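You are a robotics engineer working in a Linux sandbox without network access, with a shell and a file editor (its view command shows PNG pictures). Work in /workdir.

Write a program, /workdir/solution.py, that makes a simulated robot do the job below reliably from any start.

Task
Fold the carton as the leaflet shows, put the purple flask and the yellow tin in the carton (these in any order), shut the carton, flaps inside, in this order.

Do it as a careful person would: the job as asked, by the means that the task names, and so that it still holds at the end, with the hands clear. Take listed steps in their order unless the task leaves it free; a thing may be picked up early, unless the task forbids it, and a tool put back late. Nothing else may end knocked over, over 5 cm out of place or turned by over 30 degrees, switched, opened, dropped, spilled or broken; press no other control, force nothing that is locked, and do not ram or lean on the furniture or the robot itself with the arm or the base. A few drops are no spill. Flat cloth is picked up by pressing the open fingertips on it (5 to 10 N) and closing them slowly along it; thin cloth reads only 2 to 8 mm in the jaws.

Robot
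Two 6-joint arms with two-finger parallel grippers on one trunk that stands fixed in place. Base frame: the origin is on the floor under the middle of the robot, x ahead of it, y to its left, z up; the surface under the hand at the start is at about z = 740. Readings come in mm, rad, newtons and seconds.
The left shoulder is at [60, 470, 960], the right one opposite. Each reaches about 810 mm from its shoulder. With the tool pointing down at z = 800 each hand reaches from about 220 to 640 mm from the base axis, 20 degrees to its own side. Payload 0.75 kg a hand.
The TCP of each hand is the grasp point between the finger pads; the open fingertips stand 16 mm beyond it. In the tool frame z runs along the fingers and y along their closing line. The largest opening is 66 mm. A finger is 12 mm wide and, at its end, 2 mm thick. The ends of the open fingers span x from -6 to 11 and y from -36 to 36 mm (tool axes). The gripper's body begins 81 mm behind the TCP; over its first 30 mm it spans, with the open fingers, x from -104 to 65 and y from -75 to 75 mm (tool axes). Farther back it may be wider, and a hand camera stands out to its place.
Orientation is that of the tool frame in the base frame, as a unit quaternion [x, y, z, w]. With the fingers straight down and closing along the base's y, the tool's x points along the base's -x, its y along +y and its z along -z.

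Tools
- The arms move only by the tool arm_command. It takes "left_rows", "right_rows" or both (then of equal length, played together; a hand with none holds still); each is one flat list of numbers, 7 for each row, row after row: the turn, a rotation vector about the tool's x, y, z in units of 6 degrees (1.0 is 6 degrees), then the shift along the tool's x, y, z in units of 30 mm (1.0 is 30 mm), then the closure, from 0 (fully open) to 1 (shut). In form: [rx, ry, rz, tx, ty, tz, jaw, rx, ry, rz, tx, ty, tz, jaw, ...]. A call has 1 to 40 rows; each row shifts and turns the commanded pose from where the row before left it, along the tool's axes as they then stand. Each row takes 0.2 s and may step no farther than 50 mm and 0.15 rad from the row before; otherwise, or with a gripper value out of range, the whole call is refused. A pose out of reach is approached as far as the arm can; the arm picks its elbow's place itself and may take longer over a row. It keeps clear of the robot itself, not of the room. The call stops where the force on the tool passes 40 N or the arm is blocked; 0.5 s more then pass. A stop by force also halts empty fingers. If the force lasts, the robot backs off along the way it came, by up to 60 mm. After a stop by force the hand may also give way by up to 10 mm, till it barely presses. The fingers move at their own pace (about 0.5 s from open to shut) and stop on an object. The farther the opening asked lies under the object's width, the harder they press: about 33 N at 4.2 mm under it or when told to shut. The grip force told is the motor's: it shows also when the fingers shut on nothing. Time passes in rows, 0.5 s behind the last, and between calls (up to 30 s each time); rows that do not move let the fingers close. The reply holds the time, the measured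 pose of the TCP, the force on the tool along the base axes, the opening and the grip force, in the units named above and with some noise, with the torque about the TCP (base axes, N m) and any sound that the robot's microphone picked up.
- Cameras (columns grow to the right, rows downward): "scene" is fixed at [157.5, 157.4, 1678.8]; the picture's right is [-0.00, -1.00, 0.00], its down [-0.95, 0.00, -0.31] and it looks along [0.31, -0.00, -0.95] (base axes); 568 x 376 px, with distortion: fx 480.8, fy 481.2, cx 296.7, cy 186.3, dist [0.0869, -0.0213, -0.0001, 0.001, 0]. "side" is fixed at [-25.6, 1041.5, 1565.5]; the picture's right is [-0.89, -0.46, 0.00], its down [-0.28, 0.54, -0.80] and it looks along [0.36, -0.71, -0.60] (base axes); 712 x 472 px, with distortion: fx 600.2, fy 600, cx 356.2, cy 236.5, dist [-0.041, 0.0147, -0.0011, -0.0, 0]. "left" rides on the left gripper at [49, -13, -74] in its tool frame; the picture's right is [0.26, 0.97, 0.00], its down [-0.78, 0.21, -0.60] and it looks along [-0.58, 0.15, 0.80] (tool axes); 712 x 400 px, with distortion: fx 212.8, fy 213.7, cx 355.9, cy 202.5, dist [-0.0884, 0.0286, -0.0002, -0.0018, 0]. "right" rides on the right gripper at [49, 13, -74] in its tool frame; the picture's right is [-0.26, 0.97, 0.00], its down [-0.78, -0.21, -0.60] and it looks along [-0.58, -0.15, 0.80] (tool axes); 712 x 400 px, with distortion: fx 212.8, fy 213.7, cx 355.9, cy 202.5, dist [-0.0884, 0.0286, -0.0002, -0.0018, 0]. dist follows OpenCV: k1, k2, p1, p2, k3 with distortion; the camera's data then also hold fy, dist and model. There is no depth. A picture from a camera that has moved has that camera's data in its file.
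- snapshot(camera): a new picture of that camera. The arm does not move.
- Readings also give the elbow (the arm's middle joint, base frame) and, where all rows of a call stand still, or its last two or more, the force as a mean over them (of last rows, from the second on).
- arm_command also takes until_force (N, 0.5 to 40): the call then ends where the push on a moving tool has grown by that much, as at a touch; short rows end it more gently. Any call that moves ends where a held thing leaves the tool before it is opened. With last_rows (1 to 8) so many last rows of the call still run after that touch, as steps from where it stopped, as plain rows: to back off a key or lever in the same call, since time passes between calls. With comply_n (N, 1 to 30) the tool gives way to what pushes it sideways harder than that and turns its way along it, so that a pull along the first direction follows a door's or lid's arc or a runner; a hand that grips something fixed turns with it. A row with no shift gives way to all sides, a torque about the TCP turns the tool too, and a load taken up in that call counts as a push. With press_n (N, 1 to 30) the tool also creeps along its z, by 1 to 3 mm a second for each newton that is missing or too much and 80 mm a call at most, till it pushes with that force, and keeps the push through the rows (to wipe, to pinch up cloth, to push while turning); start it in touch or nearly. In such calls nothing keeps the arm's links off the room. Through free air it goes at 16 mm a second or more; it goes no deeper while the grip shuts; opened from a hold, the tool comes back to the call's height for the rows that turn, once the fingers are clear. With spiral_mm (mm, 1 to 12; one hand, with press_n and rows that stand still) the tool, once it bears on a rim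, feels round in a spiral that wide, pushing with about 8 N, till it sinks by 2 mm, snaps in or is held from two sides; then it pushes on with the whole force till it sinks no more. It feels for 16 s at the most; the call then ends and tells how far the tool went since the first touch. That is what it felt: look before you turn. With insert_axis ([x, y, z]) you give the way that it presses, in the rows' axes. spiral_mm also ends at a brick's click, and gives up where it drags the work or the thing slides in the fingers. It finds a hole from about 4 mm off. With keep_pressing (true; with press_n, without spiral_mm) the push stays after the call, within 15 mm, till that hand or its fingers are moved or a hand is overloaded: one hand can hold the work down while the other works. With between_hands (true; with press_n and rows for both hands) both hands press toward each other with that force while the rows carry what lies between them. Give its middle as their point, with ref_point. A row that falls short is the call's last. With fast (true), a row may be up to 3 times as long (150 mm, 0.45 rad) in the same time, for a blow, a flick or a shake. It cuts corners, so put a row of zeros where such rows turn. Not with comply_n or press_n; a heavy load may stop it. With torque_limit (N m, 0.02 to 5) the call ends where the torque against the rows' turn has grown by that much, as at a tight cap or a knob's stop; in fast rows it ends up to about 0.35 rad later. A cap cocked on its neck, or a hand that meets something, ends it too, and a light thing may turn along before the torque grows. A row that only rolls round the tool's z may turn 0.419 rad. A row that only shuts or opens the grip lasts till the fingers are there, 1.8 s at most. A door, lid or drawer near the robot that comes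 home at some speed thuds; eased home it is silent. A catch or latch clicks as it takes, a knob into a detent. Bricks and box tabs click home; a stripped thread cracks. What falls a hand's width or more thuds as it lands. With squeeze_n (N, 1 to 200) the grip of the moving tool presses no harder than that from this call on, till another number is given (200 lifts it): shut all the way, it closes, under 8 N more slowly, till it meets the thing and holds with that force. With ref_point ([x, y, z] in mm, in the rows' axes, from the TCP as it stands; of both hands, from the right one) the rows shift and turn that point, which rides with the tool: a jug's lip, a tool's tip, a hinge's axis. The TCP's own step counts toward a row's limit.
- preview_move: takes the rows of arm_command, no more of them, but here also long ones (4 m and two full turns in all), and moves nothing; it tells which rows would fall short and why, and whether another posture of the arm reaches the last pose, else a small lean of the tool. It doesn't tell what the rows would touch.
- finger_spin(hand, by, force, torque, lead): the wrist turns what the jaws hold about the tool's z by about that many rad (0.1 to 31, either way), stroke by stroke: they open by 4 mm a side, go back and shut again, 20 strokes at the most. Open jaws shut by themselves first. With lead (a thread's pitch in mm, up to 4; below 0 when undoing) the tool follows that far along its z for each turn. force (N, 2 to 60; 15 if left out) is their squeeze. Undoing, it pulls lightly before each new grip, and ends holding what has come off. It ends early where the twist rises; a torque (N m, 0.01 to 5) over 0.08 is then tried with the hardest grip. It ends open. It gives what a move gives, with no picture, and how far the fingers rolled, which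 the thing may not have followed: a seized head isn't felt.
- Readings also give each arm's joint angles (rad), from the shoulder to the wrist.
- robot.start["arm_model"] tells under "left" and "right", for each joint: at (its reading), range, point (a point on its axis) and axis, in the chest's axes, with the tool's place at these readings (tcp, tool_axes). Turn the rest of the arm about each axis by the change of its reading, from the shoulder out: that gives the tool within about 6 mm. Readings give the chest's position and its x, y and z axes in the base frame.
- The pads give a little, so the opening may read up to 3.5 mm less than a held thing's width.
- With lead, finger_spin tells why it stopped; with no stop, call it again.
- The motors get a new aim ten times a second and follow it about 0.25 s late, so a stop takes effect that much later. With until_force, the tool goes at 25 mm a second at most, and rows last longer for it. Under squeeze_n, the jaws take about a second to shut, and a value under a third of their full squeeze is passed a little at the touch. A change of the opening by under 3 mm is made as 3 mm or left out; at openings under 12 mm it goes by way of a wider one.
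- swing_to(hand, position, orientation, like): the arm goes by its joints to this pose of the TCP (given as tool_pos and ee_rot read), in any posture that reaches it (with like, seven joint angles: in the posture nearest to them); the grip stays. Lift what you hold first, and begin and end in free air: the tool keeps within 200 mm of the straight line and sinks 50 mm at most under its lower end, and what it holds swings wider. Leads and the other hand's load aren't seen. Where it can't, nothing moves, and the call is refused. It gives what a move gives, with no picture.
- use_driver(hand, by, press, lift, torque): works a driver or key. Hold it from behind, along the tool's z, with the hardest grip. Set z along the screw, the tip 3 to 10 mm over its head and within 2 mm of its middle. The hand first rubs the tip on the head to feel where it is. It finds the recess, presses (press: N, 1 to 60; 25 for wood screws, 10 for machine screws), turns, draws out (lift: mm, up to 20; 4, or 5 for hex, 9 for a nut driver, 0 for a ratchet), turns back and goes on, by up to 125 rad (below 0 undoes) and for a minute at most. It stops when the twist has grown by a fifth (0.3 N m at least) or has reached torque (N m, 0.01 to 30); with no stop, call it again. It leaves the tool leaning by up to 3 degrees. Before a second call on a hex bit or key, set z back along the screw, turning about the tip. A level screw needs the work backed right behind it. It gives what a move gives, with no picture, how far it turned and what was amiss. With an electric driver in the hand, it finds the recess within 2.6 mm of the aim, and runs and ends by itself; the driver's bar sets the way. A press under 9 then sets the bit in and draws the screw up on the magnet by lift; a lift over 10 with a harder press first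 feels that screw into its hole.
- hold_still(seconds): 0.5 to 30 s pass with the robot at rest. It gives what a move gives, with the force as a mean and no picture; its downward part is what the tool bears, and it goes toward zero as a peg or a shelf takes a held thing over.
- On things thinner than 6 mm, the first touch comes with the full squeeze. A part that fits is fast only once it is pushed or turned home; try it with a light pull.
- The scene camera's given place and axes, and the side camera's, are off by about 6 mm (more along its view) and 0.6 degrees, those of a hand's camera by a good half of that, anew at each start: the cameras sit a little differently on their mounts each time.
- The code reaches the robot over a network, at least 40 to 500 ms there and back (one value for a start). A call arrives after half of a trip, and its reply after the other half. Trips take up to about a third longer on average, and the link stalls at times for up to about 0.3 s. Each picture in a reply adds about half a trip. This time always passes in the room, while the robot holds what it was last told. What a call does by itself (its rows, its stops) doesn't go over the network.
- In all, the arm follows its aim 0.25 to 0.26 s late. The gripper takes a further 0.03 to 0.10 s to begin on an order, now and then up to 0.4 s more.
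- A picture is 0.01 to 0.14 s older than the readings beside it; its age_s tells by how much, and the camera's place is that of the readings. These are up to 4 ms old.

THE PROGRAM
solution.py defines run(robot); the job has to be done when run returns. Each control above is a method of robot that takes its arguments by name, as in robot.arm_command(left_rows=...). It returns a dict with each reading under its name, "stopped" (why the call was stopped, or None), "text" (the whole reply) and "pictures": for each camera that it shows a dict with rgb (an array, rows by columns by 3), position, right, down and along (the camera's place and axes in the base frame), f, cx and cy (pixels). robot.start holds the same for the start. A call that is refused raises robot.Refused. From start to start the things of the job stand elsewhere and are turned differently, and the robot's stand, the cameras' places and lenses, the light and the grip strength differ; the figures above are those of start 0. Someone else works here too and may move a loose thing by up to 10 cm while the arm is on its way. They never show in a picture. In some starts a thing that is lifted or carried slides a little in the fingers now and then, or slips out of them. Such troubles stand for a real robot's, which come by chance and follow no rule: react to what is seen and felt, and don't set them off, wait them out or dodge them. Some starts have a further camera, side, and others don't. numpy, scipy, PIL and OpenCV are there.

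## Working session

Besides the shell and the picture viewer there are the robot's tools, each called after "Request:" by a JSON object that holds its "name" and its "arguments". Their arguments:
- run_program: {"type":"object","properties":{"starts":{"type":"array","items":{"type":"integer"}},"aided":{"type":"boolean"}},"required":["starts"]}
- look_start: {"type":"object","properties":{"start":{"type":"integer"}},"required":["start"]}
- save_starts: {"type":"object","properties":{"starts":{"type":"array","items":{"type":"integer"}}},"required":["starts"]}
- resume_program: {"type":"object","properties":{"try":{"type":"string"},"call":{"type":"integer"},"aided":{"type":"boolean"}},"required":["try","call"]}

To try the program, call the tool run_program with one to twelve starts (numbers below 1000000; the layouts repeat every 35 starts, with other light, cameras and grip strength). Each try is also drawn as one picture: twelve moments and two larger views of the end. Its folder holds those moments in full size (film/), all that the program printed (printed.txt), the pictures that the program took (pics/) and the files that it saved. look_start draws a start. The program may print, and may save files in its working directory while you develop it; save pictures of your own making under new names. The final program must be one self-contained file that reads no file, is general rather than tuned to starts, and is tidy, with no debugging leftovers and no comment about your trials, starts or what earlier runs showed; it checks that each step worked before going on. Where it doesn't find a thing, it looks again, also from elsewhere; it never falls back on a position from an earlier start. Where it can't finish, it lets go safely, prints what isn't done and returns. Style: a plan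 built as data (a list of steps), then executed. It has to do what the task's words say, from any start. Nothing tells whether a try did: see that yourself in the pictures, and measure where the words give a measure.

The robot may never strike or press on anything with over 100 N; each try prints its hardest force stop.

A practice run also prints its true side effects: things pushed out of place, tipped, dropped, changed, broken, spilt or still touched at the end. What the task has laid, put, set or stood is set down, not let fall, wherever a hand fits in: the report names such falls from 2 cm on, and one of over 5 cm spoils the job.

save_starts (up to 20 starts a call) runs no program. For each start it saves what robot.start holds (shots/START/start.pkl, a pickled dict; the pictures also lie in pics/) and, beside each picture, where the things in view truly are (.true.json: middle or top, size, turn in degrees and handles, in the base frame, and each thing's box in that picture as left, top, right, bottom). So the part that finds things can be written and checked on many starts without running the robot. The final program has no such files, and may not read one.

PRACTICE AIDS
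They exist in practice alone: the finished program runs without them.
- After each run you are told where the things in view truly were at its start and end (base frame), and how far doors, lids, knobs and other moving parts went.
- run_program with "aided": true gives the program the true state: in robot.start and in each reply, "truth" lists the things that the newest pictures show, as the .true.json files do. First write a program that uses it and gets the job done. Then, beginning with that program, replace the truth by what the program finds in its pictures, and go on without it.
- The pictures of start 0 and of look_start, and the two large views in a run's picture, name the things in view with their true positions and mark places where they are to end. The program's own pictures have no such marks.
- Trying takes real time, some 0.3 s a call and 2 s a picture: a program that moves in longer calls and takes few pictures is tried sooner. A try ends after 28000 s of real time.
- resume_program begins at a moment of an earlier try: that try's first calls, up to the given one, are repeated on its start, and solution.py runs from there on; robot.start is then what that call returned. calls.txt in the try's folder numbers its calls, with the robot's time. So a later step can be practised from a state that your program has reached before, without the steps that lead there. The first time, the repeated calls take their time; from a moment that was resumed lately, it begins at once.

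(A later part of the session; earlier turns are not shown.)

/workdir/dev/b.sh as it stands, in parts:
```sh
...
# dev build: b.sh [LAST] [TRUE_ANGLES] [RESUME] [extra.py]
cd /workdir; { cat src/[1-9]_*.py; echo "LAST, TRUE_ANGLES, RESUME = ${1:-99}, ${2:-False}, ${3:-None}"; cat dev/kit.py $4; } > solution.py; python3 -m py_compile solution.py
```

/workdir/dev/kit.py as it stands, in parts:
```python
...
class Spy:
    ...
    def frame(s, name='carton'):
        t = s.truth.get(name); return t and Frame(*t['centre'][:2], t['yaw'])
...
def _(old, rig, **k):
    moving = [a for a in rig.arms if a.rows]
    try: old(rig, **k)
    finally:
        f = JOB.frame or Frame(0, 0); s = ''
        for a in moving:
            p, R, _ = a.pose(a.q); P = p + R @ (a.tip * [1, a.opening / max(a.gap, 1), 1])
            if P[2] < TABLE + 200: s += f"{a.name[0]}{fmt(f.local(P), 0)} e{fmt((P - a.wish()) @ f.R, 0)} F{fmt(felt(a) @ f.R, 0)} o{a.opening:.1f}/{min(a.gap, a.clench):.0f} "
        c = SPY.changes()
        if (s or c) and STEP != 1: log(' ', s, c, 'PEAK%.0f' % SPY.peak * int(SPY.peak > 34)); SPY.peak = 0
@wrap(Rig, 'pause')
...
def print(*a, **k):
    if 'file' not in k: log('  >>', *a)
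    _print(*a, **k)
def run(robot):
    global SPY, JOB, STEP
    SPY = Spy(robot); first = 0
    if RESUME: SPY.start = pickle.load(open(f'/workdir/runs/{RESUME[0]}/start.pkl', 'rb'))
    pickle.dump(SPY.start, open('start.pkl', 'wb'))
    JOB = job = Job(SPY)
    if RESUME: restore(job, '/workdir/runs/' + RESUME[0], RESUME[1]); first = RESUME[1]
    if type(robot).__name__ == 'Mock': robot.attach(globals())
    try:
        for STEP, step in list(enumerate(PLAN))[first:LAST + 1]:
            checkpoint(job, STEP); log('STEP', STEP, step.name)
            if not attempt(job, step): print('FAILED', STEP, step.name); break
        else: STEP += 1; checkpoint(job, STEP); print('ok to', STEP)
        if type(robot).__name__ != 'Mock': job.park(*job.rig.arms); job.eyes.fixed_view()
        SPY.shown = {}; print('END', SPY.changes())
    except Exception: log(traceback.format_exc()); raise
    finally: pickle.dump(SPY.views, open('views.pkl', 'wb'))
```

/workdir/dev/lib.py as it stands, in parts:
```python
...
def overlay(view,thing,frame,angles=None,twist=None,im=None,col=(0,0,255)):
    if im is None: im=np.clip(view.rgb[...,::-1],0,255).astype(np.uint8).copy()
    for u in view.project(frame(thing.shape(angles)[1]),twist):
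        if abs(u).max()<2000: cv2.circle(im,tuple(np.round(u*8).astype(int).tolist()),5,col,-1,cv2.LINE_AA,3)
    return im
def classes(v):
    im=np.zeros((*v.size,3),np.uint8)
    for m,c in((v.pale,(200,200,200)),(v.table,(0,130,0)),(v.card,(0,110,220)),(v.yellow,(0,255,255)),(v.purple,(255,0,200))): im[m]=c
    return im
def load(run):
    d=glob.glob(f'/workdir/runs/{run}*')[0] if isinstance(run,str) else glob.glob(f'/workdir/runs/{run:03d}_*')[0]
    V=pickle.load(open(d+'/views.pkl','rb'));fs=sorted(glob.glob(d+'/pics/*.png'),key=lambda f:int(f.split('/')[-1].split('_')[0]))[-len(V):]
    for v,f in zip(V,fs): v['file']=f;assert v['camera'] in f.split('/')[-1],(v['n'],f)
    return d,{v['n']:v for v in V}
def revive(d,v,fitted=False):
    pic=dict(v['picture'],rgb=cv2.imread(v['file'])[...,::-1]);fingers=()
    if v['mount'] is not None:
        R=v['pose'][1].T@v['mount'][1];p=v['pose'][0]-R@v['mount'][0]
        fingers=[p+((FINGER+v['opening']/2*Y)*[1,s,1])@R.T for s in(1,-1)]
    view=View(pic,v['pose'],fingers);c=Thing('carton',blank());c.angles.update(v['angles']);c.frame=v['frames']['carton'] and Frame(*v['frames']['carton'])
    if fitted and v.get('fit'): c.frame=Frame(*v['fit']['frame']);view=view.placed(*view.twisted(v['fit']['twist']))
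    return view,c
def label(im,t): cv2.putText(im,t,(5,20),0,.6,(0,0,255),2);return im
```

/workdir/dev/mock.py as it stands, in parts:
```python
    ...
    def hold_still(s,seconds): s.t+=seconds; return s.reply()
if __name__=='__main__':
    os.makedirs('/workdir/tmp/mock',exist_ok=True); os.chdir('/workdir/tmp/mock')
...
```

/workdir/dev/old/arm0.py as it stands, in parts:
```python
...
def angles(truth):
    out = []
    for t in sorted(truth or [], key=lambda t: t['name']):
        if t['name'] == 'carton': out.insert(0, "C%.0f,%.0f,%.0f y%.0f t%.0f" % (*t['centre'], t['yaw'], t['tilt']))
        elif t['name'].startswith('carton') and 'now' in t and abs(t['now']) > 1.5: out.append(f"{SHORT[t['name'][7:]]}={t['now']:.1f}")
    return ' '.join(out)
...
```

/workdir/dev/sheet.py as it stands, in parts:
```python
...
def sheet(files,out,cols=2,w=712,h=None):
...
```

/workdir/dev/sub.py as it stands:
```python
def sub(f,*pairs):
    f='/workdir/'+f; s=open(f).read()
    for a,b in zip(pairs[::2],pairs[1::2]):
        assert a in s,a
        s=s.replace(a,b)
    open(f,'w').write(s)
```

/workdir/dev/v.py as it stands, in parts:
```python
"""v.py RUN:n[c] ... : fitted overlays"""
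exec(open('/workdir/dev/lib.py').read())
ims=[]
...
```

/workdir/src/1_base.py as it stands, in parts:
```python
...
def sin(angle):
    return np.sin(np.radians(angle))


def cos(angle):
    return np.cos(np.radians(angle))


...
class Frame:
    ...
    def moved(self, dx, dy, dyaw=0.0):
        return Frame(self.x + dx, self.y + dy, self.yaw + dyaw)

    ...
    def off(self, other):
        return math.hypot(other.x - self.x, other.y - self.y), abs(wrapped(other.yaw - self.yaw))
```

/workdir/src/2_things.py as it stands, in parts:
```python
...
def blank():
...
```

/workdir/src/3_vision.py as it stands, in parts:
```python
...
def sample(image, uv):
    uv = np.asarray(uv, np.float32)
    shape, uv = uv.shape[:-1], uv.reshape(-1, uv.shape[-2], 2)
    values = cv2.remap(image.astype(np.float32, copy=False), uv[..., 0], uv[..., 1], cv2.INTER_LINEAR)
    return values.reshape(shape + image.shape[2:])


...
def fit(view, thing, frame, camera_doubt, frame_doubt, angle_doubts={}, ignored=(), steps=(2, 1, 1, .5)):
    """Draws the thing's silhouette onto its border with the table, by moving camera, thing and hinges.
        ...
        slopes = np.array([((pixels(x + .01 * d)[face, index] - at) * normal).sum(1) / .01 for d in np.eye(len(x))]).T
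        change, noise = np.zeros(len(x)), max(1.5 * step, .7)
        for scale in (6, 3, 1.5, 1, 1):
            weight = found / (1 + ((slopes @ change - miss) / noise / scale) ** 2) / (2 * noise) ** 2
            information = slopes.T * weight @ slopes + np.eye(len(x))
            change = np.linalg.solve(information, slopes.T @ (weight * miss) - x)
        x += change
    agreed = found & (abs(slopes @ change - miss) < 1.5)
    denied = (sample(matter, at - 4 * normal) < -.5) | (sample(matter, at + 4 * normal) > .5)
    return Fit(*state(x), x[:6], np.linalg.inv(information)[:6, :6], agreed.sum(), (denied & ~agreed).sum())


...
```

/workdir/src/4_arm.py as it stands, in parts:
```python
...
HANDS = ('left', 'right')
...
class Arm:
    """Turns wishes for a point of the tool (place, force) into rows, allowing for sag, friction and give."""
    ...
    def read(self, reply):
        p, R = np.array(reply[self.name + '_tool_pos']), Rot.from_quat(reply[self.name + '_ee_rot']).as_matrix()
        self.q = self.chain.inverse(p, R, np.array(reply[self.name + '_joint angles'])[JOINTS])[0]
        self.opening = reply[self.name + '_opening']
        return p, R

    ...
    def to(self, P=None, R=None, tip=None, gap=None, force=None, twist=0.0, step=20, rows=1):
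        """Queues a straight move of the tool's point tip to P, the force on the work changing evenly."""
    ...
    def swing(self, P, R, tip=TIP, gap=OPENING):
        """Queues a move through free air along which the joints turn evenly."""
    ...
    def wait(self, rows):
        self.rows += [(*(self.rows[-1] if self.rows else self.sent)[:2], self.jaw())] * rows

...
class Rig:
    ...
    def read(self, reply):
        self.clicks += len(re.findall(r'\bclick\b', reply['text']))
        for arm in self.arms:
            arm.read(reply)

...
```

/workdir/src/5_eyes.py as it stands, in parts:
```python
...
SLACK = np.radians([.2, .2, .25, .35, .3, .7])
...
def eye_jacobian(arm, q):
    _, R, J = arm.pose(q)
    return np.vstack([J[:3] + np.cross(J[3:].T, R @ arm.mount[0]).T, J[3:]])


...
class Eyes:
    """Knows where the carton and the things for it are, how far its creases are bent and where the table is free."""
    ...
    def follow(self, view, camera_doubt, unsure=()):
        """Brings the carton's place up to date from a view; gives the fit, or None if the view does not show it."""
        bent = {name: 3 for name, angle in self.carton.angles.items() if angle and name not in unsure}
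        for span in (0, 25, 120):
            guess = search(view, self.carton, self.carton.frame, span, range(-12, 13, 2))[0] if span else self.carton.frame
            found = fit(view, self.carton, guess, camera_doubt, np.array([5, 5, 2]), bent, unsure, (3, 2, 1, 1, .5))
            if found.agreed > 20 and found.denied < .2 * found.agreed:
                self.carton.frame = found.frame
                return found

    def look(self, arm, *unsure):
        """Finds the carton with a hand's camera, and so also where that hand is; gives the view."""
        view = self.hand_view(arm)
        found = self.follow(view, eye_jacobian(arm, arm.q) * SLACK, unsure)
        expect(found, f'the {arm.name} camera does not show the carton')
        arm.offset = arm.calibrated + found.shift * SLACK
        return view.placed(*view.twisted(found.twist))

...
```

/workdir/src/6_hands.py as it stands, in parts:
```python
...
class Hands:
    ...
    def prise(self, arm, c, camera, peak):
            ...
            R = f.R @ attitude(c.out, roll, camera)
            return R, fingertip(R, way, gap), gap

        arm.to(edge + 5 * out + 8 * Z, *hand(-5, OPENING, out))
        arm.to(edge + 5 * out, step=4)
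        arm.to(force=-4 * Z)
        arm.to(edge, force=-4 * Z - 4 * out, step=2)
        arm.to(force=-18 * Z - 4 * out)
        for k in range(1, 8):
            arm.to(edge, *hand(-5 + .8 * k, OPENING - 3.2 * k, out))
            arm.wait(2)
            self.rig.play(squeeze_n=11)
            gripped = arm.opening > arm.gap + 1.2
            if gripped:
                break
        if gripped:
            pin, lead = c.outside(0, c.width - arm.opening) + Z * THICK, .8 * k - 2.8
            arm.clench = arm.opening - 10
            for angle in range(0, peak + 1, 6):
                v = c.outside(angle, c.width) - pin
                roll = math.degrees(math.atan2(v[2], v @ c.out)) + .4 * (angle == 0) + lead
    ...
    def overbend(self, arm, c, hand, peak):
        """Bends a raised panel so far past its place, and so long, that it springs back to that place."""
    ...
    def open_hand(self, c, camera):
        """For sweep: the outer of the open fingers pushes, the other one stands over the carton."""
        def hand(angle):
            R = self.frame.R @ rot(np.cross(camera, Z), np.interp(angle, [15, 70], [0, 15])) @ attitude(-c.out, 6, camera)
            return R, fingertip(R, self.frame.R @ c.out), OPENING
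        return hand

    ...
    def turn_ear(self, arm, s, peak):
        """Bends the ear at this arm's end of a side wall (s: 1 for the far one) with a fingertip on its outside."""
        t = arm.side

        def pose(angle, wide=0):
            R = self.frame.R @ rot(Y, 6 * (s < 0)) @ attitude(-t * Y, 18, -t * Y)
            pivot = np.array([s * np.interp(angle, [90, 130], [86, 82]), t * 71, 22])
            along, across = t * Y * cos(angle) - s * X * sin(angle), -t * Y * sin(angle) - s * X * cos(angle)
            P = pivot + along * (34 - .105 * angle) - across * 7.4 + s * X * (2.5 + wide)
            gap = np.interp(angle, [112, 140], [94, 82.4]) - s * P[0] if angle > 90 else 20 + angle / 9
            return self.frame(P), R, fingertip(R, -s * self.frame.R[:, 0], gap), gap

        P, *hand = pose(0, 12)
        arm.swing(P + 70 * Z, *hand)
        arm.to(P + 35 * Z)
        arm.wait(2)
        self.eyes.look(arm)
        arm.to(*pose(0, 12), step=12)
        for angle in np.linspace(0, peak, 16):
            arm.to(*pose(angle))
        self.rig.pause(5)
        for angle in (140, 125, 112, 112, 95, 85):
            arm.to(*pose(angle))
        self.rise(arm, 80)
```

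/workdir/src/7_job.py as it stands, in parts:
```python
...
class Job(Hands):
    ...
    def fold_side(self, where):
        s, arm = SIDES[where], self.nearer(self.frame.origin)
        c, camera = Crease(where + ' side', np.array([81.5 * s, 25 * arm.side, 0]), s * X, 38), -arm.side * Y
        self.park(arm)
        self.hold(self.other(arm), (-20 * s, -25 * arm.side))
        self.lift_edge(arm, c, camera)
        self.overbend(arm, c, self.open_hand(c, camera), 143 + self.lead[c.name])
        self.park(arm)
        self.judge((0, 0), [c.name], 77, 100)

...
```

View /workdir/tmp/s.png

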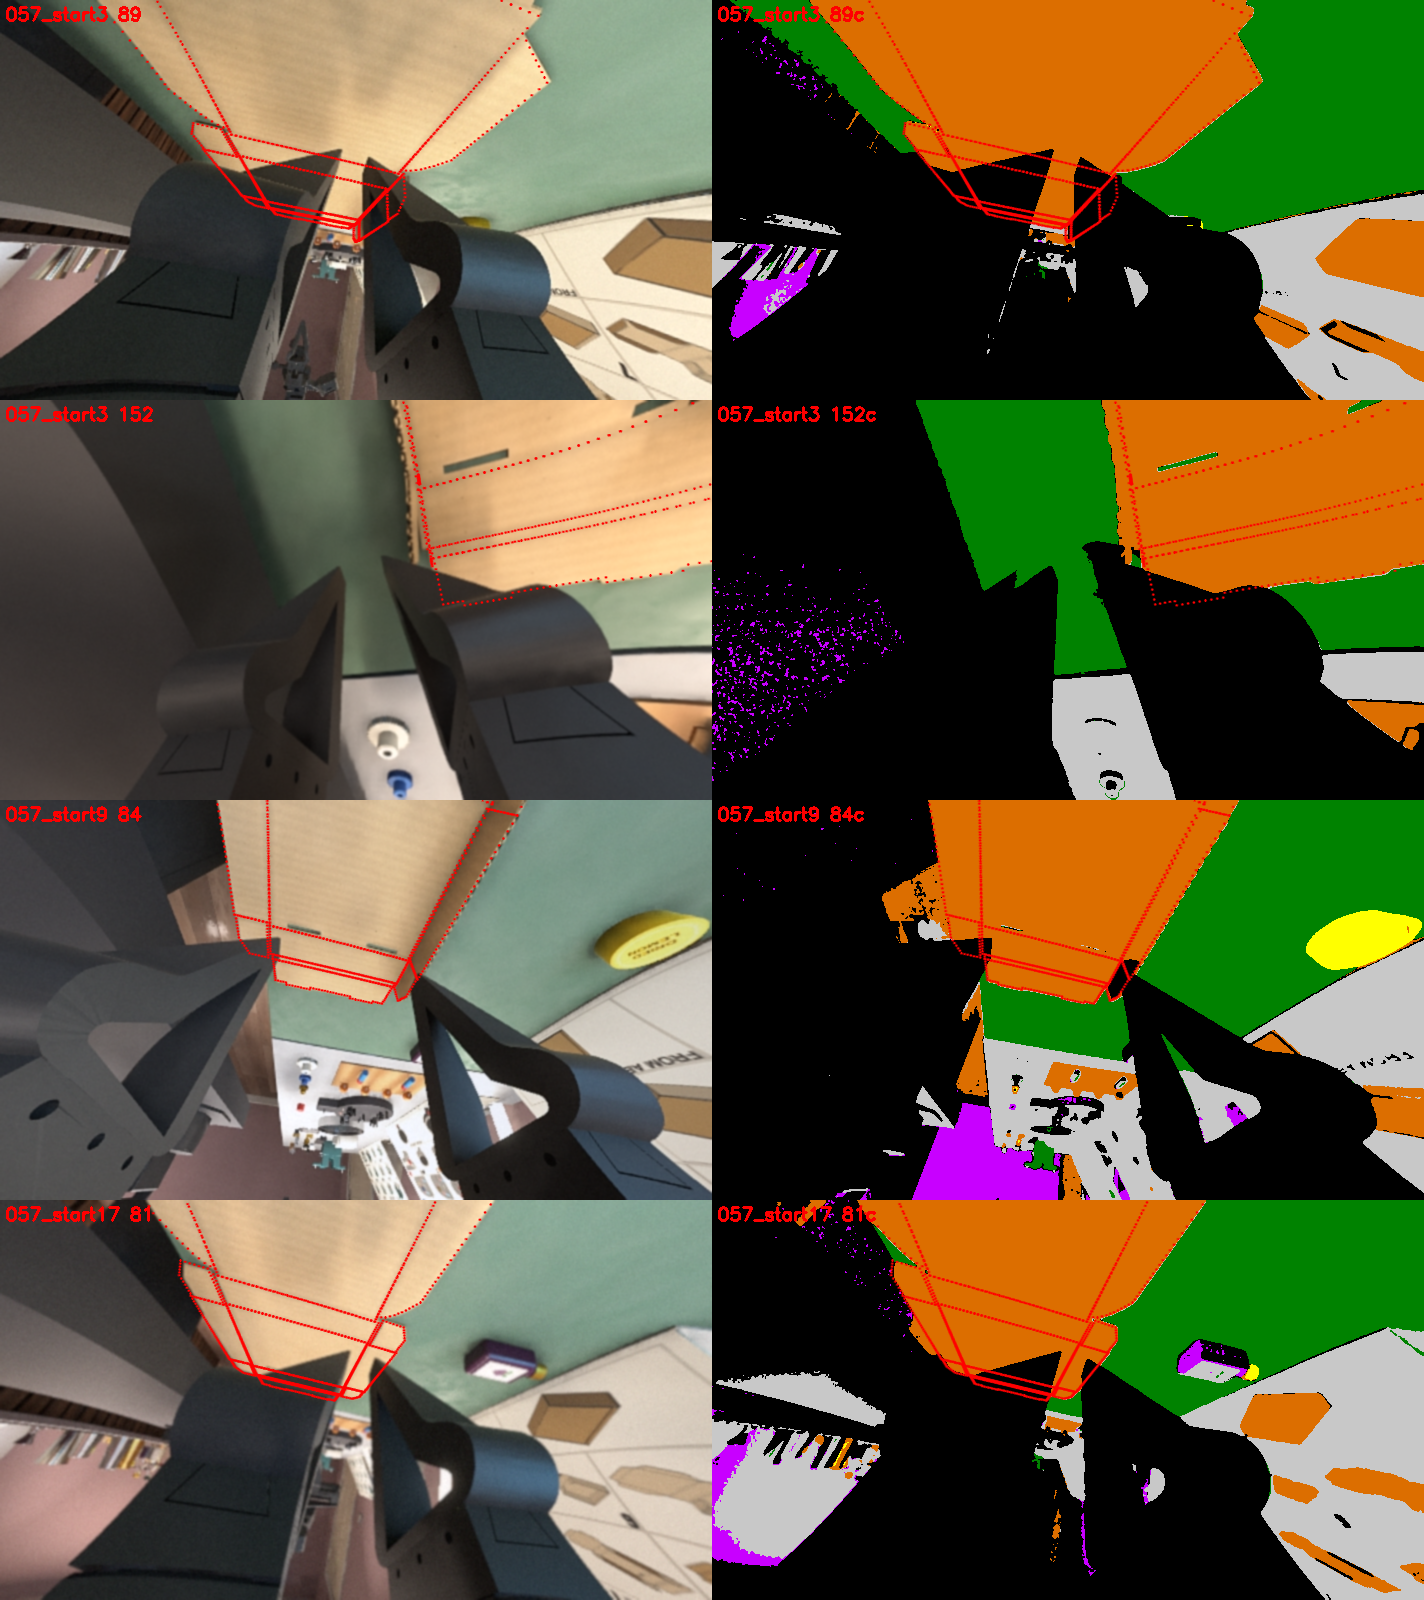

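```bash
cd /workdir; grep -v "stops so far" runs/057_start4/log.txt | grep -v spot | awk '$1>=66 && $1<=150' | cut -c1-200 | grep -v look; grep -v "stops so far" runs/057_start9/log.txt | grep -v spot | awk '$1>=58 && $1<=84' | cut -c1-200 | grep -v look;  grep -v spot runs/057_start17/log.txt | awk '$1>=52 && $1<=100' | cut -c1-200 | grep -v look
```

```text
66 156s STEP 4 fold up the far side
67 162s   l(-20 26 49) e(0 1 -1) F(-0 -0 2) o65.9/66   
69 170s   l(-22 26 3) e(-2 1 -0) F(0 -0 -20) o65.9/66 r(124 -23 24) e(-2 2 -1) F(-1 -2 2) o65.9/66   
71 175s   r(119 -25 1) e(-0 0 1) F(-5 -1 -16) o64.4/63   
72 180s   r(57 -28 4) e(1 -3 1) F(-9 0 -18) o57.4/54  carton=310,-43,741,1,0 fside=25 
73 183s   r(127 -24 25) e(1 1 -0) F(-0 -0 -0) o65.9/66  fside=8 
75 189s   l(-23 24 3) e(-4 0 0) F(5 -2 -20) o65.9/66 r(62 -24 23) e(-0 1 5) F(-2 1 -10) o65.9/66  fbear=-5 fside=138 ffear=-5 
76 195s   held fbear=-20 fside=143 ffear=-20
77 199s   l(-23 24 3) e(-4 1 0) F(3 -3 -22) o65.9/66 r(95 -25 70) e(1 0 0) F(0 1 -1) o65.9/66  fbear=-6 fside=83 ffear=-6 
79 214s   r(-1 2 135) e(-1 2 -0) F(-1 -3 2) o65.9/66   
80 214s   measure far side 84.0 true 83
81 218s STEP 5 slide the carton to where its near side is in reach
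82 224s   l(20 200 49) e(1 0 -1) F(-1 1 3) o11.8/12   
84 231s   l(19 200 2) e(0 0 -1) F(1 -1 -10) o11.8/12 r(14 -134 48) e(-3 1 -2) F(-1 -4 4) o11.8/12   
86 239s   l(20 200 99) e(1 0 -1) F(0 -1 -0) o11.8/12 r(17 -135 99) e(0 0 -1) F(-1 -1 2) o11.8/12  carton=367,-44,742,1,0 
88 247s STEP 6 fold up the near side
89 252s   l(18 26 48) e(-2 1 -2) F(1 -1 1) o65.9/66   
91 261s   l(20 25 3) e(0 0 -0) F(-2 3 -17) o65.9/66 r(-127 -25 24) e(-2 -0 -1) F(-0 -2 5) o65.7/66   
93 265s   r(-125 -26 1) e(-6 -1 1) F(7 2 -21) o64.2/63   
94 267s    ! arm_command stopped in row 4 (right hand): the force on the tool passed its limit at 40 N (the readings are from after the stop); the commanded pose is now the measured one
94 267s   r(-64 -24 5) e(-9 1 2) F(-17 -40 23) o60.0/54   
94 267s   >> Trouble with "fold up the near side": a move was cut short: stopped in row 4 (right hand): the force on the tool passed its limit at 40 N (the readings are from after the stop); the comma
97 270s   l(22 26 3) e(0 -0 0) F(-0 0 0) o65.9/66 r(-63 -24 7) e(0 0 2) F(0 0 -1) o65.9/66   
101 288s   l(21 24 52) e(1 -1 2) F(-1 1 -0) o65.9/66   
103 297s   l(22 27 3) e(2 2 0) F(-1 0 -19) o65.9/66 r(-127 -25 25) e(-2 -0 0) F(1 1 -1) o65.9/66  carton=366,-42,741,1,0 
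105 301s   r(-125 -25 1) e(-5 0 1) F(7 1 -20) o64.0/63   
106 302s   r(-125 -24 1) e(-5 1 1) F(7 0 -19) o60.8/60   
107 303s   r(-124 -24 1) e(-5 1 1) F(6 0 -19) o57.8/56   
108 308s   r(-66 -24 4) e(-4 1 1) F(8 -2 -17) o50.2/48  nside=27 
109 312s   r(-125 -26 26) e(0 -1 1) F(-0 -0 0) o65.5/66  nside=9 
111 318s   l(21 28 3) e(1 4 0) F(-1 -6 -22) o65.9/66 r(-63 -23 21) e(-1 2 3) F(5 -1 -8) o65.9/66  nbear=-7 nfear=-7 nside=139 
112 324s   held carton=365,-40,741,1,0 nbear=-23 nfear=-23 nside=144
113 328s   l(21 28 3) e(1 4 0) F(2 -7 -23) o65.9/66 r(-94 -25 72) e(-0 0 2) F(1 1 -2) o65.5/66  nbear=-8 nfear=-8 nside=84 
115 343s   r(1 3 135) e(1 3 0) F(-1 -2 -0) o65.5/66   
116 343s   measure near side 84.0 true 84
117 347s STEP 7 turn in the back ears
118 353s   r(-0 -6 50) e(-0 -1 -0) F(1 2 -0) o53.6/54   
120 360s   l(107 106 57) e(-1 1 0) F(1 -1 -0) o19.8/20 r(-1 -7 3) e(-1 -2 0) F(1 2 -19) o53.4/54  carton=365,-42,741,1,0 
122 366s   l(71 60 22) e(2 2 0) F(-1 -1 0) o13.1/13  fbear=154 fside=85 
123 371s   held 
124 377s   l(-108 104 58) e(-0 -1 1) F(1 -1 -1) o19.8/20  fbear=89 fside=78 
126 382s   l(-70 59 22) e(-0 1 -0) F(1 -3 -3) o12.9/13  nbear=154 nside=92 
127 388s   held 
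129 405s   l(-2 70 136) e(-2 -1 1) F(0 1 0) o65.9/66  nbear=90 nside=79 
130 405s   measure far back ear 90.0 true 89
130 405s   measure near back ear 91.5 true 90
131 410s STEP 8 turn in the front ears
132 415s   l(-1 5 50) e(-1 0 0) F(1 -1 -1) o54.0/54   
134 422s   l(0 7 2) e(0 2 -1) F(0 -2 -20) o54.0/54 r(107 -105 56) e(-1 -0 -1) F(1 0 0) o20.3/20   
136 428s   r(74 -61 22) e(4 -3 -0) F(1 3 -2) o8.7/13  fside=90 ffear=161 
137 433s   held fside=87 ffear=153
138 439s   r(-110 -106 58) e(-2 -1 1) F(3 4 -6) o19.9/20  fside=79 ffear=87 
139 439s   >> Trouble with "turn in the front ears": the right camera does not show the carton
142 443s   l(-0 7 3) e(0 -1 1) F(-0 1 -0) o64.0/64 r(-110 -106 59) e(0 1 1) F(1 0 -2) o31.0/30   
146 459s   l(-1 6 48) e(-1 1 -2) F(-1 3 3) o54.0/54   
148 467s   l(0 6 2) e(0 1 -1) F(-1 2 -18) o54.0/54 r(-109 -104 57) e(-1 1 -0) F(0 -2 2) o20.3/20  carton=363,-40,741,1,0 
149 467s   >> Trouble with "turn in the front ears": the right camera does not show the carton
58 118s STEP 3 slide the blank to where its far side is in reach
59 124s   l(-31 199 48) e(0 -1 -2) F(-1 2 2) o11.7/12   
61 132s   l(-29 201 2) e(2 1 -1) F(-2 0 -8) o11.7/12 r(-22 -134 50) e(0 1 0) F(-2 -3 3) o11.4/12   
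64 142s   l(-29 199 99) e(1 -1 -1) F(-3 4 6) o11.7/12 r(-22 -132 100) e(0 3 -0) F(-1 -3 2) o11.4/12  carton=347,64,742,-2,0 
65 142s   >> Trouble with "slide the blank to where its far side is in reach": the left camera does not show the carton
68 146s   l(-29 198 100) e(1 0 0) F(0 -0 -1) o21.9/22 r(-22 -132 101) e(-1 -0 0) F(1 2 -1) o21.6/21   
70 154s STEP 4 fold up the far side
71 160s   r(-21 -26 47) e(-1 -1 -3) F(0 -0 2) o66.0/66   
73 168s   l(122 24 25) e(-3 -1 -0) F(1 1 1) o66.0/66 r(-19 -25 3) e(1 0 -0) F(-3 -6 -16) o65.7/66   
75 172s   l(118 26 -1) e(-1 1 -1) F(-4 0 -16) o64.5/63  carton=345,64,741,-2,0 
76 177s   l(55 29 2) e(0 4 -1) F(-7 -1 -18) o57.3/54  carton=342,65,741,-1,0 fside=25 
77 180s   l(126 24 25) e(1 -1 -0) F(-1 1 1) o66.0/66  fside=8 
79 186s   l(62 24 22) e(-1 -1 4) F(-1 -3 -11) o66.0/66 r(-19 -26 3) e(-3 -0 -0) F(5 3 -21) o66.0/66  ffear=-5 fbear=-5 fside=138 
80 192s   held ffear=-14 fbear=-14 fside=141
81 196s   l(96 27 71) e(2 2 1) F(-2 0 1) o66.0/66 r(-19 -26 3) e(-3 -0 -0) F(2 3 -21) o66.0/66  ffear=-1 fbear=-1 fside=82 
83 211s   l(1 -3 133) e(1 -3 -2) F(-3 4 3) o66.0/66   
84 211s   >> Trouble with "fold up the far side": the left camera does not show the carton
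52 105s STEP 3 slide the blank to where its far side is in reach
53 114s   l(55 200 49) e(0 -0 -1) F(-0 3 3) o12.0/12   
55 121s   l(54 201 2) e(-1 1 -1) F(-0 -0 -9) o12.0/12 r(-5 -134 49) e(0 1 -1) F(-2 -1 2) o12.0/12   
58 132s   l(54 200 100) e(-1 -0 -0) F(1 0 1) o12.0/12 r(-4 -135 101) e(1 -0 1) F(-0 0 -1) o12.0/12  carton=326,101,742,5,0 
59 132s   >> Trouble with "slide the blank to where its far side is in reach": the left camera does not show the carton
62 137s   l(54 200 101) e(-0 1 0) F(1 -2 -1) o23.0/22 r(-4 -134 103) e(0 1 1) F(-0 -1 0) o22.0/22   
65 151s   l(52 199 49) e(-1 -1 -1) F(-1 3 3) o11.8/12   
67 159s   l(52 201 2) e(-0 1 -1) F(-1 -0 -8) o11.8/12 r(35 -134 49) e(-1 1 -1) F(-1 -2 2) o11.6/12   
69 166s   l(53 200 101) e(1 -0 1) F(1 -1 -2) o11.8/12 r(37 -135 102) e(1 0 2) F(0 1 -2) o11.6/12  carton=317,97,742,2,0 
70 166s   >> Trouble with "slide the blank to where its far side is in reach": the left camera does not show the carton
73 170s   l(54 200 101) e(-0 1 -0) F(1 -2 -1) o22.0/22 r(37 -135 103) e(-0 0 0) F(0 1 -1) o21.9/22   
76 184s   l(54 200 50) e(1 0 -0) F(-2 1 2) o11.6/12   
78 192s   l(53 201 1) e(0 1 -1) F(-2 0 -7) o11.6/12 r(44 -135 49) e(-1 -0 -1) F(-0 -1 1) o12.0/12   
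80 198s   l(52 200 101) e(-1 -0 1) F(2 -2 -4) o11.6/12 r(45 -135 102) e(0 0 2) F(1 2 -3) o12.0/12  carton=312,94,742,0,0 
81 198s   >> Trouble with "slide the blank to where its far side is in reach": the left camera does not show the carton
84 203s   l(54 200 102) e(-0 1 0) F(1 -1 -0) o21.7/22 r(45 -134 103) e(-0 0 1) F(0 -0 -0) o22.0/22   
86 211s STEP 4 fold up the far side
87 217s   r(-20 -24 50) e(-0 1 -0) F(0 0 1) o65.9/66   
89 226s   l(125 24 24) e(-1 -1 -1) F(-1 1 2) o65.7/66 r(-20 -26 4) e(-0 -1 1) F(1 3 -21) o65.9/66   
91 230s   l(119 25 -0) e(-0 0 -0) F(-3 -0 -18) o64.2/63   
92 235s   l(57 28 3) e(2 3 -0) F(-9 0 -17) o57.0/54  carton=309,94,741,1,0 fside=25 
93 238s   l(125 25 25) e(-1 0 0) F(0 -0 0) o65.5/66  fside=8 
95 244s   l(62 23 22) e(-1 -2 5) F(-2 -0 -10) o65.5/66 r(-19 -26 4) e(-3 -1 1) F(5 4 -22) o65.9/66  fbear=-4 fside=137 ffear=-4 
96 250s   held fbear=-20 fside=143 ffear=-20
97 254s   l(94 27 69) e(0 2 -1) F(0 -1 -0) o65.5/66 r(-19 -26 4) e(-3 -1 1) F(3 5 -23) o65.9/66  fbear=-7 fside=83 ffear=-7 
99 269s   l(0 -1 135) e(0 -1 -0) F(-1 2 2) o65.5/66   
100 269s   measure far side 82.5 true 83
```

```bash
cd /workdir; python3 - <<'E'
exec(open('dev/sub.py').read())
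sub('src/3_vision.py',"""    denied = (sample(matter, at - 4 * normal) < -.5) | (sample(matter, at + 4 * normal) > .5)
""","""    within, beyond = (sample(np.dstack([matter, view.light]), at + d * normal) for d in (-5, 5))
    denied = (within[:, 0] < -.5) | (beyond[:, 0] > .5) & (abs(within[:, 1] - beyond[:, 1]) < .15)
""")
sub('src/7_job.py',"""        self.overbend(arm, c, self.open_hand(c, camera), 143 + self.lead[c.name])
""","""        self.overbend(arm, c, self.open_hand(c, camera), 143 + self.lead[c.name])
        self.angles.update({f'{where} {end} ear': -6 for end in ('front', 'back')})
""")
sub('src/6_hands.py',"gripped = arm.opening > arm.gap + 1.2","gripped = arm.opening > arm.gap + 2.5","for k in range(1, 8):","for k in range(1, 9):")
sub('dev/kit.py',"int(SPY.peak > 34)","int(SPY.peak > 30)")
E
cat > dev/looks.py <<'E'
"""looks.py RUN... : replays the tracker on recorded looks"""
exec(open('/workdir/dev/lib.py').read())
import os
NM=lambda v:{k:t['now'] for k,t in v['truth'].items() if k in blank()}
def setup(run):
    d,V=load(run);st=pickle.load(open(d+'/start.pkl','rb'));return d,V,{h:Arm(h,st) for h in HANDS}
def replay(d,v,arms,shift=None,ears=False):
    view,c=revive(d,v);e=Eyes(None);e.carton=c;a=arms[v['camera']];a.mount,a.offset=v['mount'],v['offset']
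    if ears:
        for n in c.angles:
            if 'ear' in n and not c.angles[n] and c.angles[n.split()[0]+' side']>50: c.angles[n]=-6
    if shift is not None: c.frame=c.frame.moved(*shift)
    return e.follow(view,eye_jacobian(a,v['q'])*SLACK,v['unsure']),view,c
if __name__=='__main__':
  for run in sys.argv[1:]:
    d,V,arms=setup(run);out=[]
    for n,v in V.items():
        if 'unsure' in v:
            r,view,c=replay(d,v,arms,ears=True);t=v['truth']['carton']
            out.append(f"{n}{v['camera'][0]}:"+('%d/%d'%(r.agreed,r.denied)+('(%.0f,%.0f,%.1f)'%(r.frame.x-t['centre'][0],r.frame.y-t['centre'][1],r.frame.yaw-t['yaw']))*bool(os.environ.get('E')) if r else 'NONE'))
    print(run,*out)
E
python3 dev/looks.py 057_start3 057_start4 & python3 dev/looks.py 057_start9 057_start17 056; wait
```

```text
057_start3 67l:79/0 69r:136/0 71l:114/0 74l:84/0 76r:99/0 80r:95/0 86r:109/0 89l:65/0 96l:65/0 98r:118/0 100l:117/0 103l:95/2 105r:70/0 113r:70/0 119r:126/0 122r:101/0 124l:94/0 128l:49/0 136r:102/0 138l:62/1 143r:127/0 146l:63/0 148r:69/0 152r:35/0 160l:62/0 162r:33/0 170l:63/0 172r:59/2 179l:67/0 181r:41/1
057_start4 61l:115/0 63r:102/0 65l:147/1 68l:135/0 70r:100/0 74r:94/0 80r:106/0 83l:108/2 85r:116/0 87l:141/1 90l:94/0 92r:69/0 102l:103/0 104r:70/1 110r:71/0 116r:96/0 119r:73/0 121l:97/0 125l:29/0 130l:152/0 133l:60/0 135r:62/0 139r:35/0 147l:57/0 149r:NONE 157l:63/0 159r:NONE 167l:65/0 169r:32/0
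057_start9 60l:102/0 62r:134/2 65l:85/6 72r:108/0 74l:122/0 78l:113/0 84l:48/0 91r:96/0 93l:121/0 99l:50/0 106r:90/0 108l:125/0 114l:49/0 121r:95/0 123l:123/0 129l:50/0
057_start17 54l:78/0 56r:90/1 59l:86/0 66l:69/0 68r:112/0 70l:77/0 77l:68/0 79r:89/0 81l:71/0 88r:119/0 90l:123/0 94l:118/0 100l:44/0 103l:55/9 110l:57/9 117l:55/9 124l:61/9
056 60l:119/0 63l:99/1 65l:91/0 67l:105/2 69l:88/0 71l:104/2 73l:90/0 75l:104/2 77l:92/0 79l:105/3 86l:88/0 88l:102/4 90l:91/0 92l:102/3 94l:91/0 96l:103/3 98l:90/0 100l:102/4 102l:90/0 104l:103/4 111l:88/2 113l:100/3 115l:92/0 117l:100/4 119l:91/3 121l:100/3 123l:92/1 125l:101/4 127l:92/2 129l:100/4 136l:88/1 138l:101/3 140l:94/3 142l:101/4 144l:94/2 146l:100/4 148l:100/4 150l:103/4 152l:101/2 154l:100/3
```

```bash
cd /workdir; cat > dev/v.py <<'E'
"""v.py RUN:n[c|r|f] ... : overlays (c classes, r raw, f refitted with silhouette points)"""
import sys;ARGS=sys.argv[1:];sys.argv=sys.argv[:1];exec(open('/workdir/dev/looks.py').read())
ims=[]
for a in ARGS:
    if ':' in a: run,a=a.split(':');d,V,arms=setup(run)
    v=V[int(a.rstrip('crf'))];view,c=revive(d,v,True)
    if a.endswith('f'):
        view,c=revive(d,v);A=arms[v['camera']];A.mount,A.offset=v['mount'],v['offset']
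        for n in c.angles:
            if 'ear' in n and not c.angles[n] and c.angles[n.split()[0]+' side']>50: c.angles[n]=-6
        r=fit(view,c,c.frame,eye_jacobian(A,v['q'])*SLACK,np.array([5,5,2]),{n:3 for n,x in c.angles.items() if x and n not in v['unsure']},v['unsure'],(3,2,1,1,.5))
        print(a,r.agreed,r.denied,{k:(round(x),round(NM(v).get(k,999))) for k,x in r.angles.items() if x});im=overlay(view,c,r.frame,r.angles,r.twist)
    else: im=cv2.imread(v['file']) if a.endswith('r') else overlay(view,c,c.frame,im=classes(view) if a.endswith('c') else None)
    ims.append(label(im,run+' '+a))
sheet(ims,'/workdir/tmp/s.png',2,712)
E
python3 dev/v.py 057_start4:149f 149r 125f 125r 057_start17:103f 103c
```

```text
149f 16 0 {'far side': (83, 79), 'far front ear': (87, 87), 'far back ear': (89, 89), 'near side': (81, 79), 'near front ear': (-6, -8), 'near back ear': (90, 90), 'near wing': (-6, 0)}
125f 29 0 {'far side': (83, 78), 'far front ear': (-6, -6), 'far back ear': (87, 89), 'near side': (84, 84), 'near front ear': (-6, -8), 'near back ear': (-7, -8), 'near wing': (-6, 0)}
103f 55 11 {'far side': (83, 83), 'far front ear': (-6, -7), 'far back ear': (-6, -7)}
```

View /workdir/tmp/s.png

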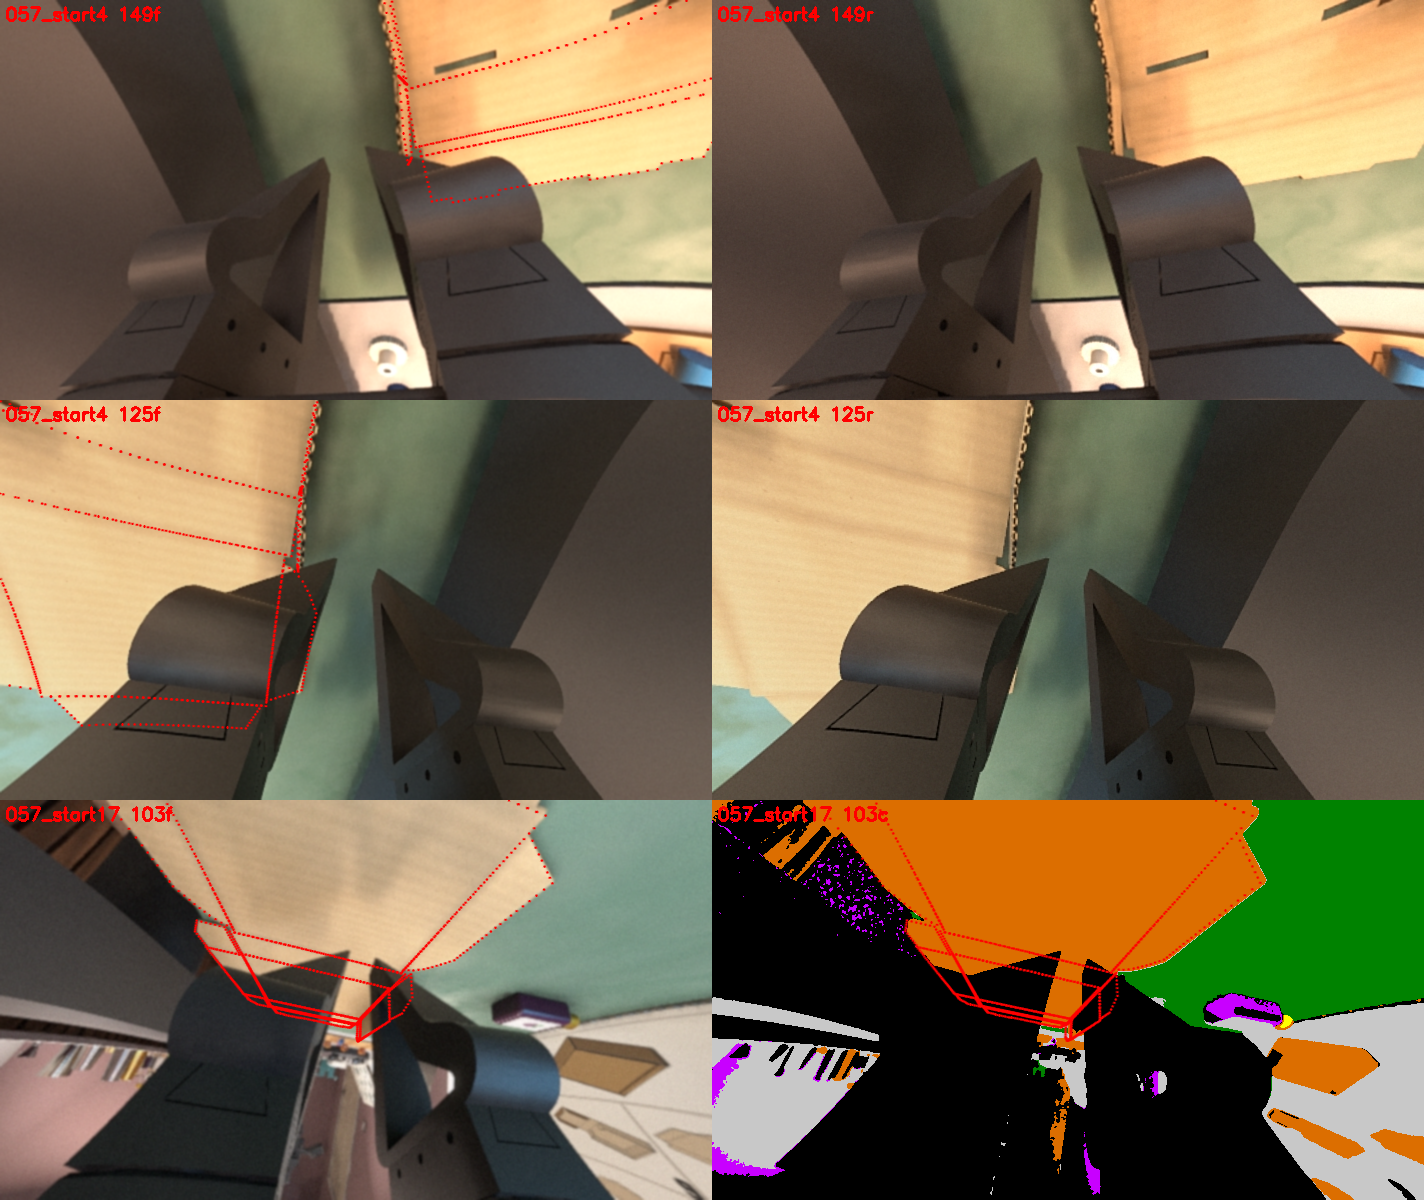

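```bash
cd /workdir; sed -i "s/if 'ear' in n and/if n.endswith(' ear') and/" dev/looks.py dev/v.py; python3 - <<'E'
exec(open('dev/sub.py').read())
sub('src/6_hands.py',"""        arm.swing(P + 70 * Z, *hand)
        arm.to(P + 35 * Z)
        arm.wait(2)
        self.eyes.look(arm)
        arm.to(*pose(0, 12), step=12)
""","""        arm.swing(self.frame(55 * s, 105 * t, 95), *hand)
        arm.wait(2)
        self.eyes.look(arm)
        arm.to(pose(0, 12)[0] + 40 * Z)
        arm.to(*pose(0, 12), step=12)
""","P, *hand = pose(0, 12)","_, *hand = pose(0, 12)")
sub('src/5_eyes.py',"found.denied < .2 * found.agreed","found.denied < .25 * found.agreed")
E
cat > dev/pert.py <<'E'
import sys;ARGS=sys.argv[1:];sys.argv=sys.argv[:1];exec(open('/workdir/dev/looks.py').read())
rng=np.random.default_rng(1);res={}
for run in ARGS:
    d,V,arms=setup(run)
    for n,v in list(V.items()):
        if 'unsure' in v and n<135:
            r0=replay(d,v,arms,ears=True)[0]
            if not r0: continue
            for mag in (8,20,50,100):
                a=rng.uniform(0,360);r=replay(d,v,arms,(mag*cos(a),mag*sin(a),rng.normal()*mag/12),True)[0]
                e=r and r.frame.off(r0.frame);k='none' if not r else 'ok' if e[0]<3 and e[1]<1.2 else 'fair' if e[0]<6 and e[1]<2.5 else 'WRONG'
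                res[mag,k]=res.get((mag,k),0)+1
                if k=='WRONG': print(run,n,mag,np.round(e),r.agreed,r.denied,'vs',r0.agreed)
print(sorted(res.items()))
E
time (python3 dev/pert.py 057_start3 057_start9 & python3 dev/pert.py 057_start4 057_start17; wait)
```

```text
057_start3 74 20 [6. 0.] 84 0 vs 84
057_start3 74 50 [13.  0.] 76 0 vs 84
057_start3 86 20 [8. 0.] 108 0 vs 109
057_start3 86 50 [24.  1.] 92 0 vs 109
057_start3 89 20 [6. 1.] 63 0 vs 65
057_start3 89 50 [13.  3.] 49 7 vs 65
057_start3 96 20 [6. 1.] 55 12 vs 65
057_start3 96 50 [12.  2.] 53 7 vs 65
057_start3 100 50 [16.  2.] 109 1 vs 117
057_start3 103 50 [8. 2.] 91 6 vs 95
057_start3 113 50 [8. 2.] 71 0 vs 70
057_start3 119 20 [7. 0.] 122 0 vs 125
057_start3 119 50 [21.  3.] 83 7 vs 125
057_start3 122 20 [9. 0.] 107 0 vs 101
057_start3 122 50 [28.  2.] 87 6 vs 101
057_start3 122 100 [11.  0.] 113 0 vs 101
057_start3 124 50 [7. 3.] 65 15 vs 94
057_start9 65 50 [9. 1.] 87 2 vs 85
057_start9 72 20 [9. 0.] 113 0 vs 108
057_start9 72 50 [26.  1.] 88 21 vs 108
057_start9 72 100 [15.  0.] 118 2 vs 108
057_start9 84 20 [7. 1.] 47 0 vs 48
057_start9 91 20 [16.  0.] 92 0 vs 96
057_start9 91 50 [40.  1.] 64 1 vs 96
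057_start9 99 20 [7. 0.] 48 0 vs 50
057_start9 99 50 [7. 2.] 48 1 vs 50
057_start9 106 20 [16.  0.] 94 7 vs 90
057_start9 106 50 [50.  8.] 46 3 vs 90
057_start9 106 100 [17.  2.] 91 2 vs 90
057_start9 114 20 [11.  1.] 42 0 vs 49
057_start9 114 50 [25.  1.] 42 1 vs 49
057_start9 121 20 [17.  0.] 98 19 vs 95
057_start9 121 50 [16.  2.] 93 1 vs 95
057_start9 121 100 [9. 0.] 99 0 vs 95
057_start9 123 50 [19.  1.] 96 2 vs 123
057_start9 129 20 [6. 1.] 49 0 vs 50
057_start9 129 50 [7. 0.] 48 0 vs 50
057_start9 129 100 [9. 2.] 52 7 vs 50
[((8, 'fair'), 7), ((8, 'ok'), 27), ((20, 'WRONG'), 14), ((20, 'fair'), 14), ((20, 'ok'), 6), ((50, 'WRONG'), 19), ((50, 'fair'), 6), ((50, 'none'), 1), ((50, 'ok'), 8), ((100, 'WRONG'), 5), ((100, 'fair'), 5), ((100, 'none'), 6), ((100, 'ok'), 18)]
057_start4 68 50 [19.  1.] 117 0 vs 135
057_start4 80 20 [7. 0.] 104 0 vs 106
057_start4 80 50 [24.  1.] 87 0 vs 106
057_start4 83 20 [6. 1.] 109 1 vs 108
057_start4 83 50 [9. 1.] 107 4 vs 108
057_start4 85 50 [8. 2.] 116 0 vs 116
057_start4 87 20 [6. 1.] 136 0 vs 141
057_start4 87 50 [11.  1.] 134 6 vs 141
057_start4 87 100 [22.  2.] 110 22 vs 141
057_start4 116 20 [7. 0.] 97 0 vs 97
057_start4 116 50 [23.  2.] 77 3 vs 97
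057_start4 116 100 [56.  2.] 79 1 vs 97
057_start4 119 20 [7. 0.] 74 0 vs 73
057_start4 119 50 [32.  0.] 58 0 vs 73
057_start4 119 100 [48.  2.] 45 2 vs 73
057_start4 125 20 [7. 2.] 51 0 vs 29
057_start4 133 20 [8. 0.] 61 0 vs 60
057_start17 54 20 [6. 0.] 76 0 vs 78
057_start17 54 50 [10.  1.] 75 0 vs 78
057_start17 59 100 [8. 1.] 87 0 vs 86
057_start17 70 20 [7. 1.] 73 0 vs 77
057_start17 70 50 [10.  2.] 76 0 vs 77
057_start17 81 20 [7. 1.] 69 0 vs 71
057_start17 88 20 [14.  0.] 122 10 vs 119
057_start17 88 50 [45.  1.] 91 6 vs 119
057_start17 88 100 [49.  5.] 74 12 vs 119
057_start17 94 50 [16.  2.] 86 8 vs 118
057_start17 100 20 [6. 1.] 43 0 vs 44
057_start17 100 50 [8. 1.] 43 0 vs 44
057_start17 100 100 [7. 2.] 45 6 vs 44
057_start17 110 20 [9. 1.] 47 6 vs 57
057_start17 110 100 [7. 1.] 51 3 vs 57
057_start17 117 20 [10.  1.] 48 9 vs 55
057_start17 124 20 [8. 1.] 55 5 vs 61
057_start17 124 50 [8. 1.] 56 3 vs 61
[((8, 'fair'), 3), ((8, 'ok'), 35), ((20, 'WRONG'), 15), ((20, 'fair'), 21), ((20, 'ok'), 2), ((50, 'WRONG'), 13), ((50, 'fair'), 8), ((50, 'none'), 1), ((50, 'ok'), 16), ((100, 'WRONG'), 7), ((100, 'fair'), 4), ((100, 'none'), 3), ((100, 'ok'), 24)]
real	0m41.802s
user	1m16.308s
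sys	0m1.932s
```

```bash
cd /workdir; python3 - <<'E'
exec(open('dev/sub.py').read())
s=open('src/5_eyes.py').read()
a=s.index("        for span in (0, 25, 120):");b=s.index("    def look(self")
s=s[:a]+'''        frame = self.carton.frame
        for _ in range(5):
            found = fit(view, self.carton, frame, camera_doubt, np.array([5, 5, 2]), bent, unsure, (4, 3, 2, 1, 1, .5))
            frame, shift = found.frame, frame.off(found.frame)[0]
            if shift < 2.5:
                break
        if found.agreed > 20 and found.denied < .25 * found.agreed and frame.off(self.carton.frame)[0] < 25:
            self.carton.frame = frame
            return found

'''+s[b:]
open('src/5_eyes.py','w').write(s)
E
time (python3 dev/pert.py 057_start3 057_start9 | tail -22 & python3 dev/pert.py 057_start4 057_start17 | tail -22; wait); E=1 python3 dev/looks.py 057_start3 057_start17
```

```text
057_start9 106 20 [16.  0.] 96 7 vs 92
057_start9 106 50 [50.  7.] 43 5 vs 92
057_start9 121 20 [12.  0.] 99 3 vs 94
[((8, 'fair'), 1), ((8, 'ok'), 33), ((20, 'WRONG'), 2), ((20, 'fair'), 3), ((20, 'none'), 2), ((20, 'ok'), 27), ((50, 'WRONG'), 1), ((50, 'none'), 33), ((100, 'none'), 34)]
057_start17 88 20 [8. 0.] 121 7 vs 119
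057_start17 88 50 [29.  0.] 103 0 vs 119
[((8, 'fair'), 2), ((8, 'ok'), 36), ((20, 'WRONG'), 1), ((20, 'none'), 1), ((20, 'ok'), 36), ((50, 'WRONG'), 1), ((50, 'none'), 37), ((100, 'none'), 38)]
057_start3 67l:79/0(3,-4,0.3) 69r:140/0(-0,-2,-0.3) 71l:113/1(2,-6,0.5) 74l:81/0(2,-9,0.5) 76r:98/0(1,-6,0.3) 80r:94/0(1,-5,0.3) 86r:109/0(1,-3,-0.4) 89l:65/0(2,-4,-0.1) 96l:65/0(3,-3,0.1) 98r:117/0(0,-2,-0.5) 100l:115/0(3,-3,0.6) 103l:96/2(1,-5,0.9) 105r:70/0(1,-6,0.4) 113r:70/0(1,-6,-0.5) 119r:125/0(1,-5,0.6) 122r:102/0(1,-3,0.1) 124l:94/0(1,-4,0.8) 128l:46/0(-1,-3,0.2) 136r:104/0(1,-7,0.2) 138l:62/0(-1,-3,-0.3) 143r:126/0(0,-4,0.2) 146l:63/0(0,-2,0.1) 148r:72/0(1,-5,0.0) 152r:33/0(-0,-5,0.5) 160l:61/0(0,-3,0.3) 162r:33/0(-0,-4,0.5) 170l:64/1(0,-3,-0.0) 172r:55/0(-4,-5,-0.1) 179l:69/0(0,-3,-0.1) 181r:55/1(-3,-5,-0.2)
057_start17 54l:79/0(2,-2,0.5) 56r:92/1(-2,2,0.7) 59l:86/0(1,-2,0.0) 66l:69/0(0,2,0.1) 68r:112/0(-2,2,0.4) 70l:75/0(-0,-1,-0.2) 77l:68/0(-2,2,0.1) 79r:89/0(-3,2,0.5) 81l:70/0(1,-1,0.2) 88r:119/0(-1,1,1.0) 90l:123/0(-1,2,0.7) 94l:118/0(-2,1,0.7) 100l:44/0(-1,0,-0.0) 103l:55/11(-0,1,0.1) 110l:58/10(-1,1,0.2) 117l:56/9(-1,1,0.1) 124l:59/10(-1,1,0.2)
real	1m8.331s
user	2m2.679s
sys	0m2.248s
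```

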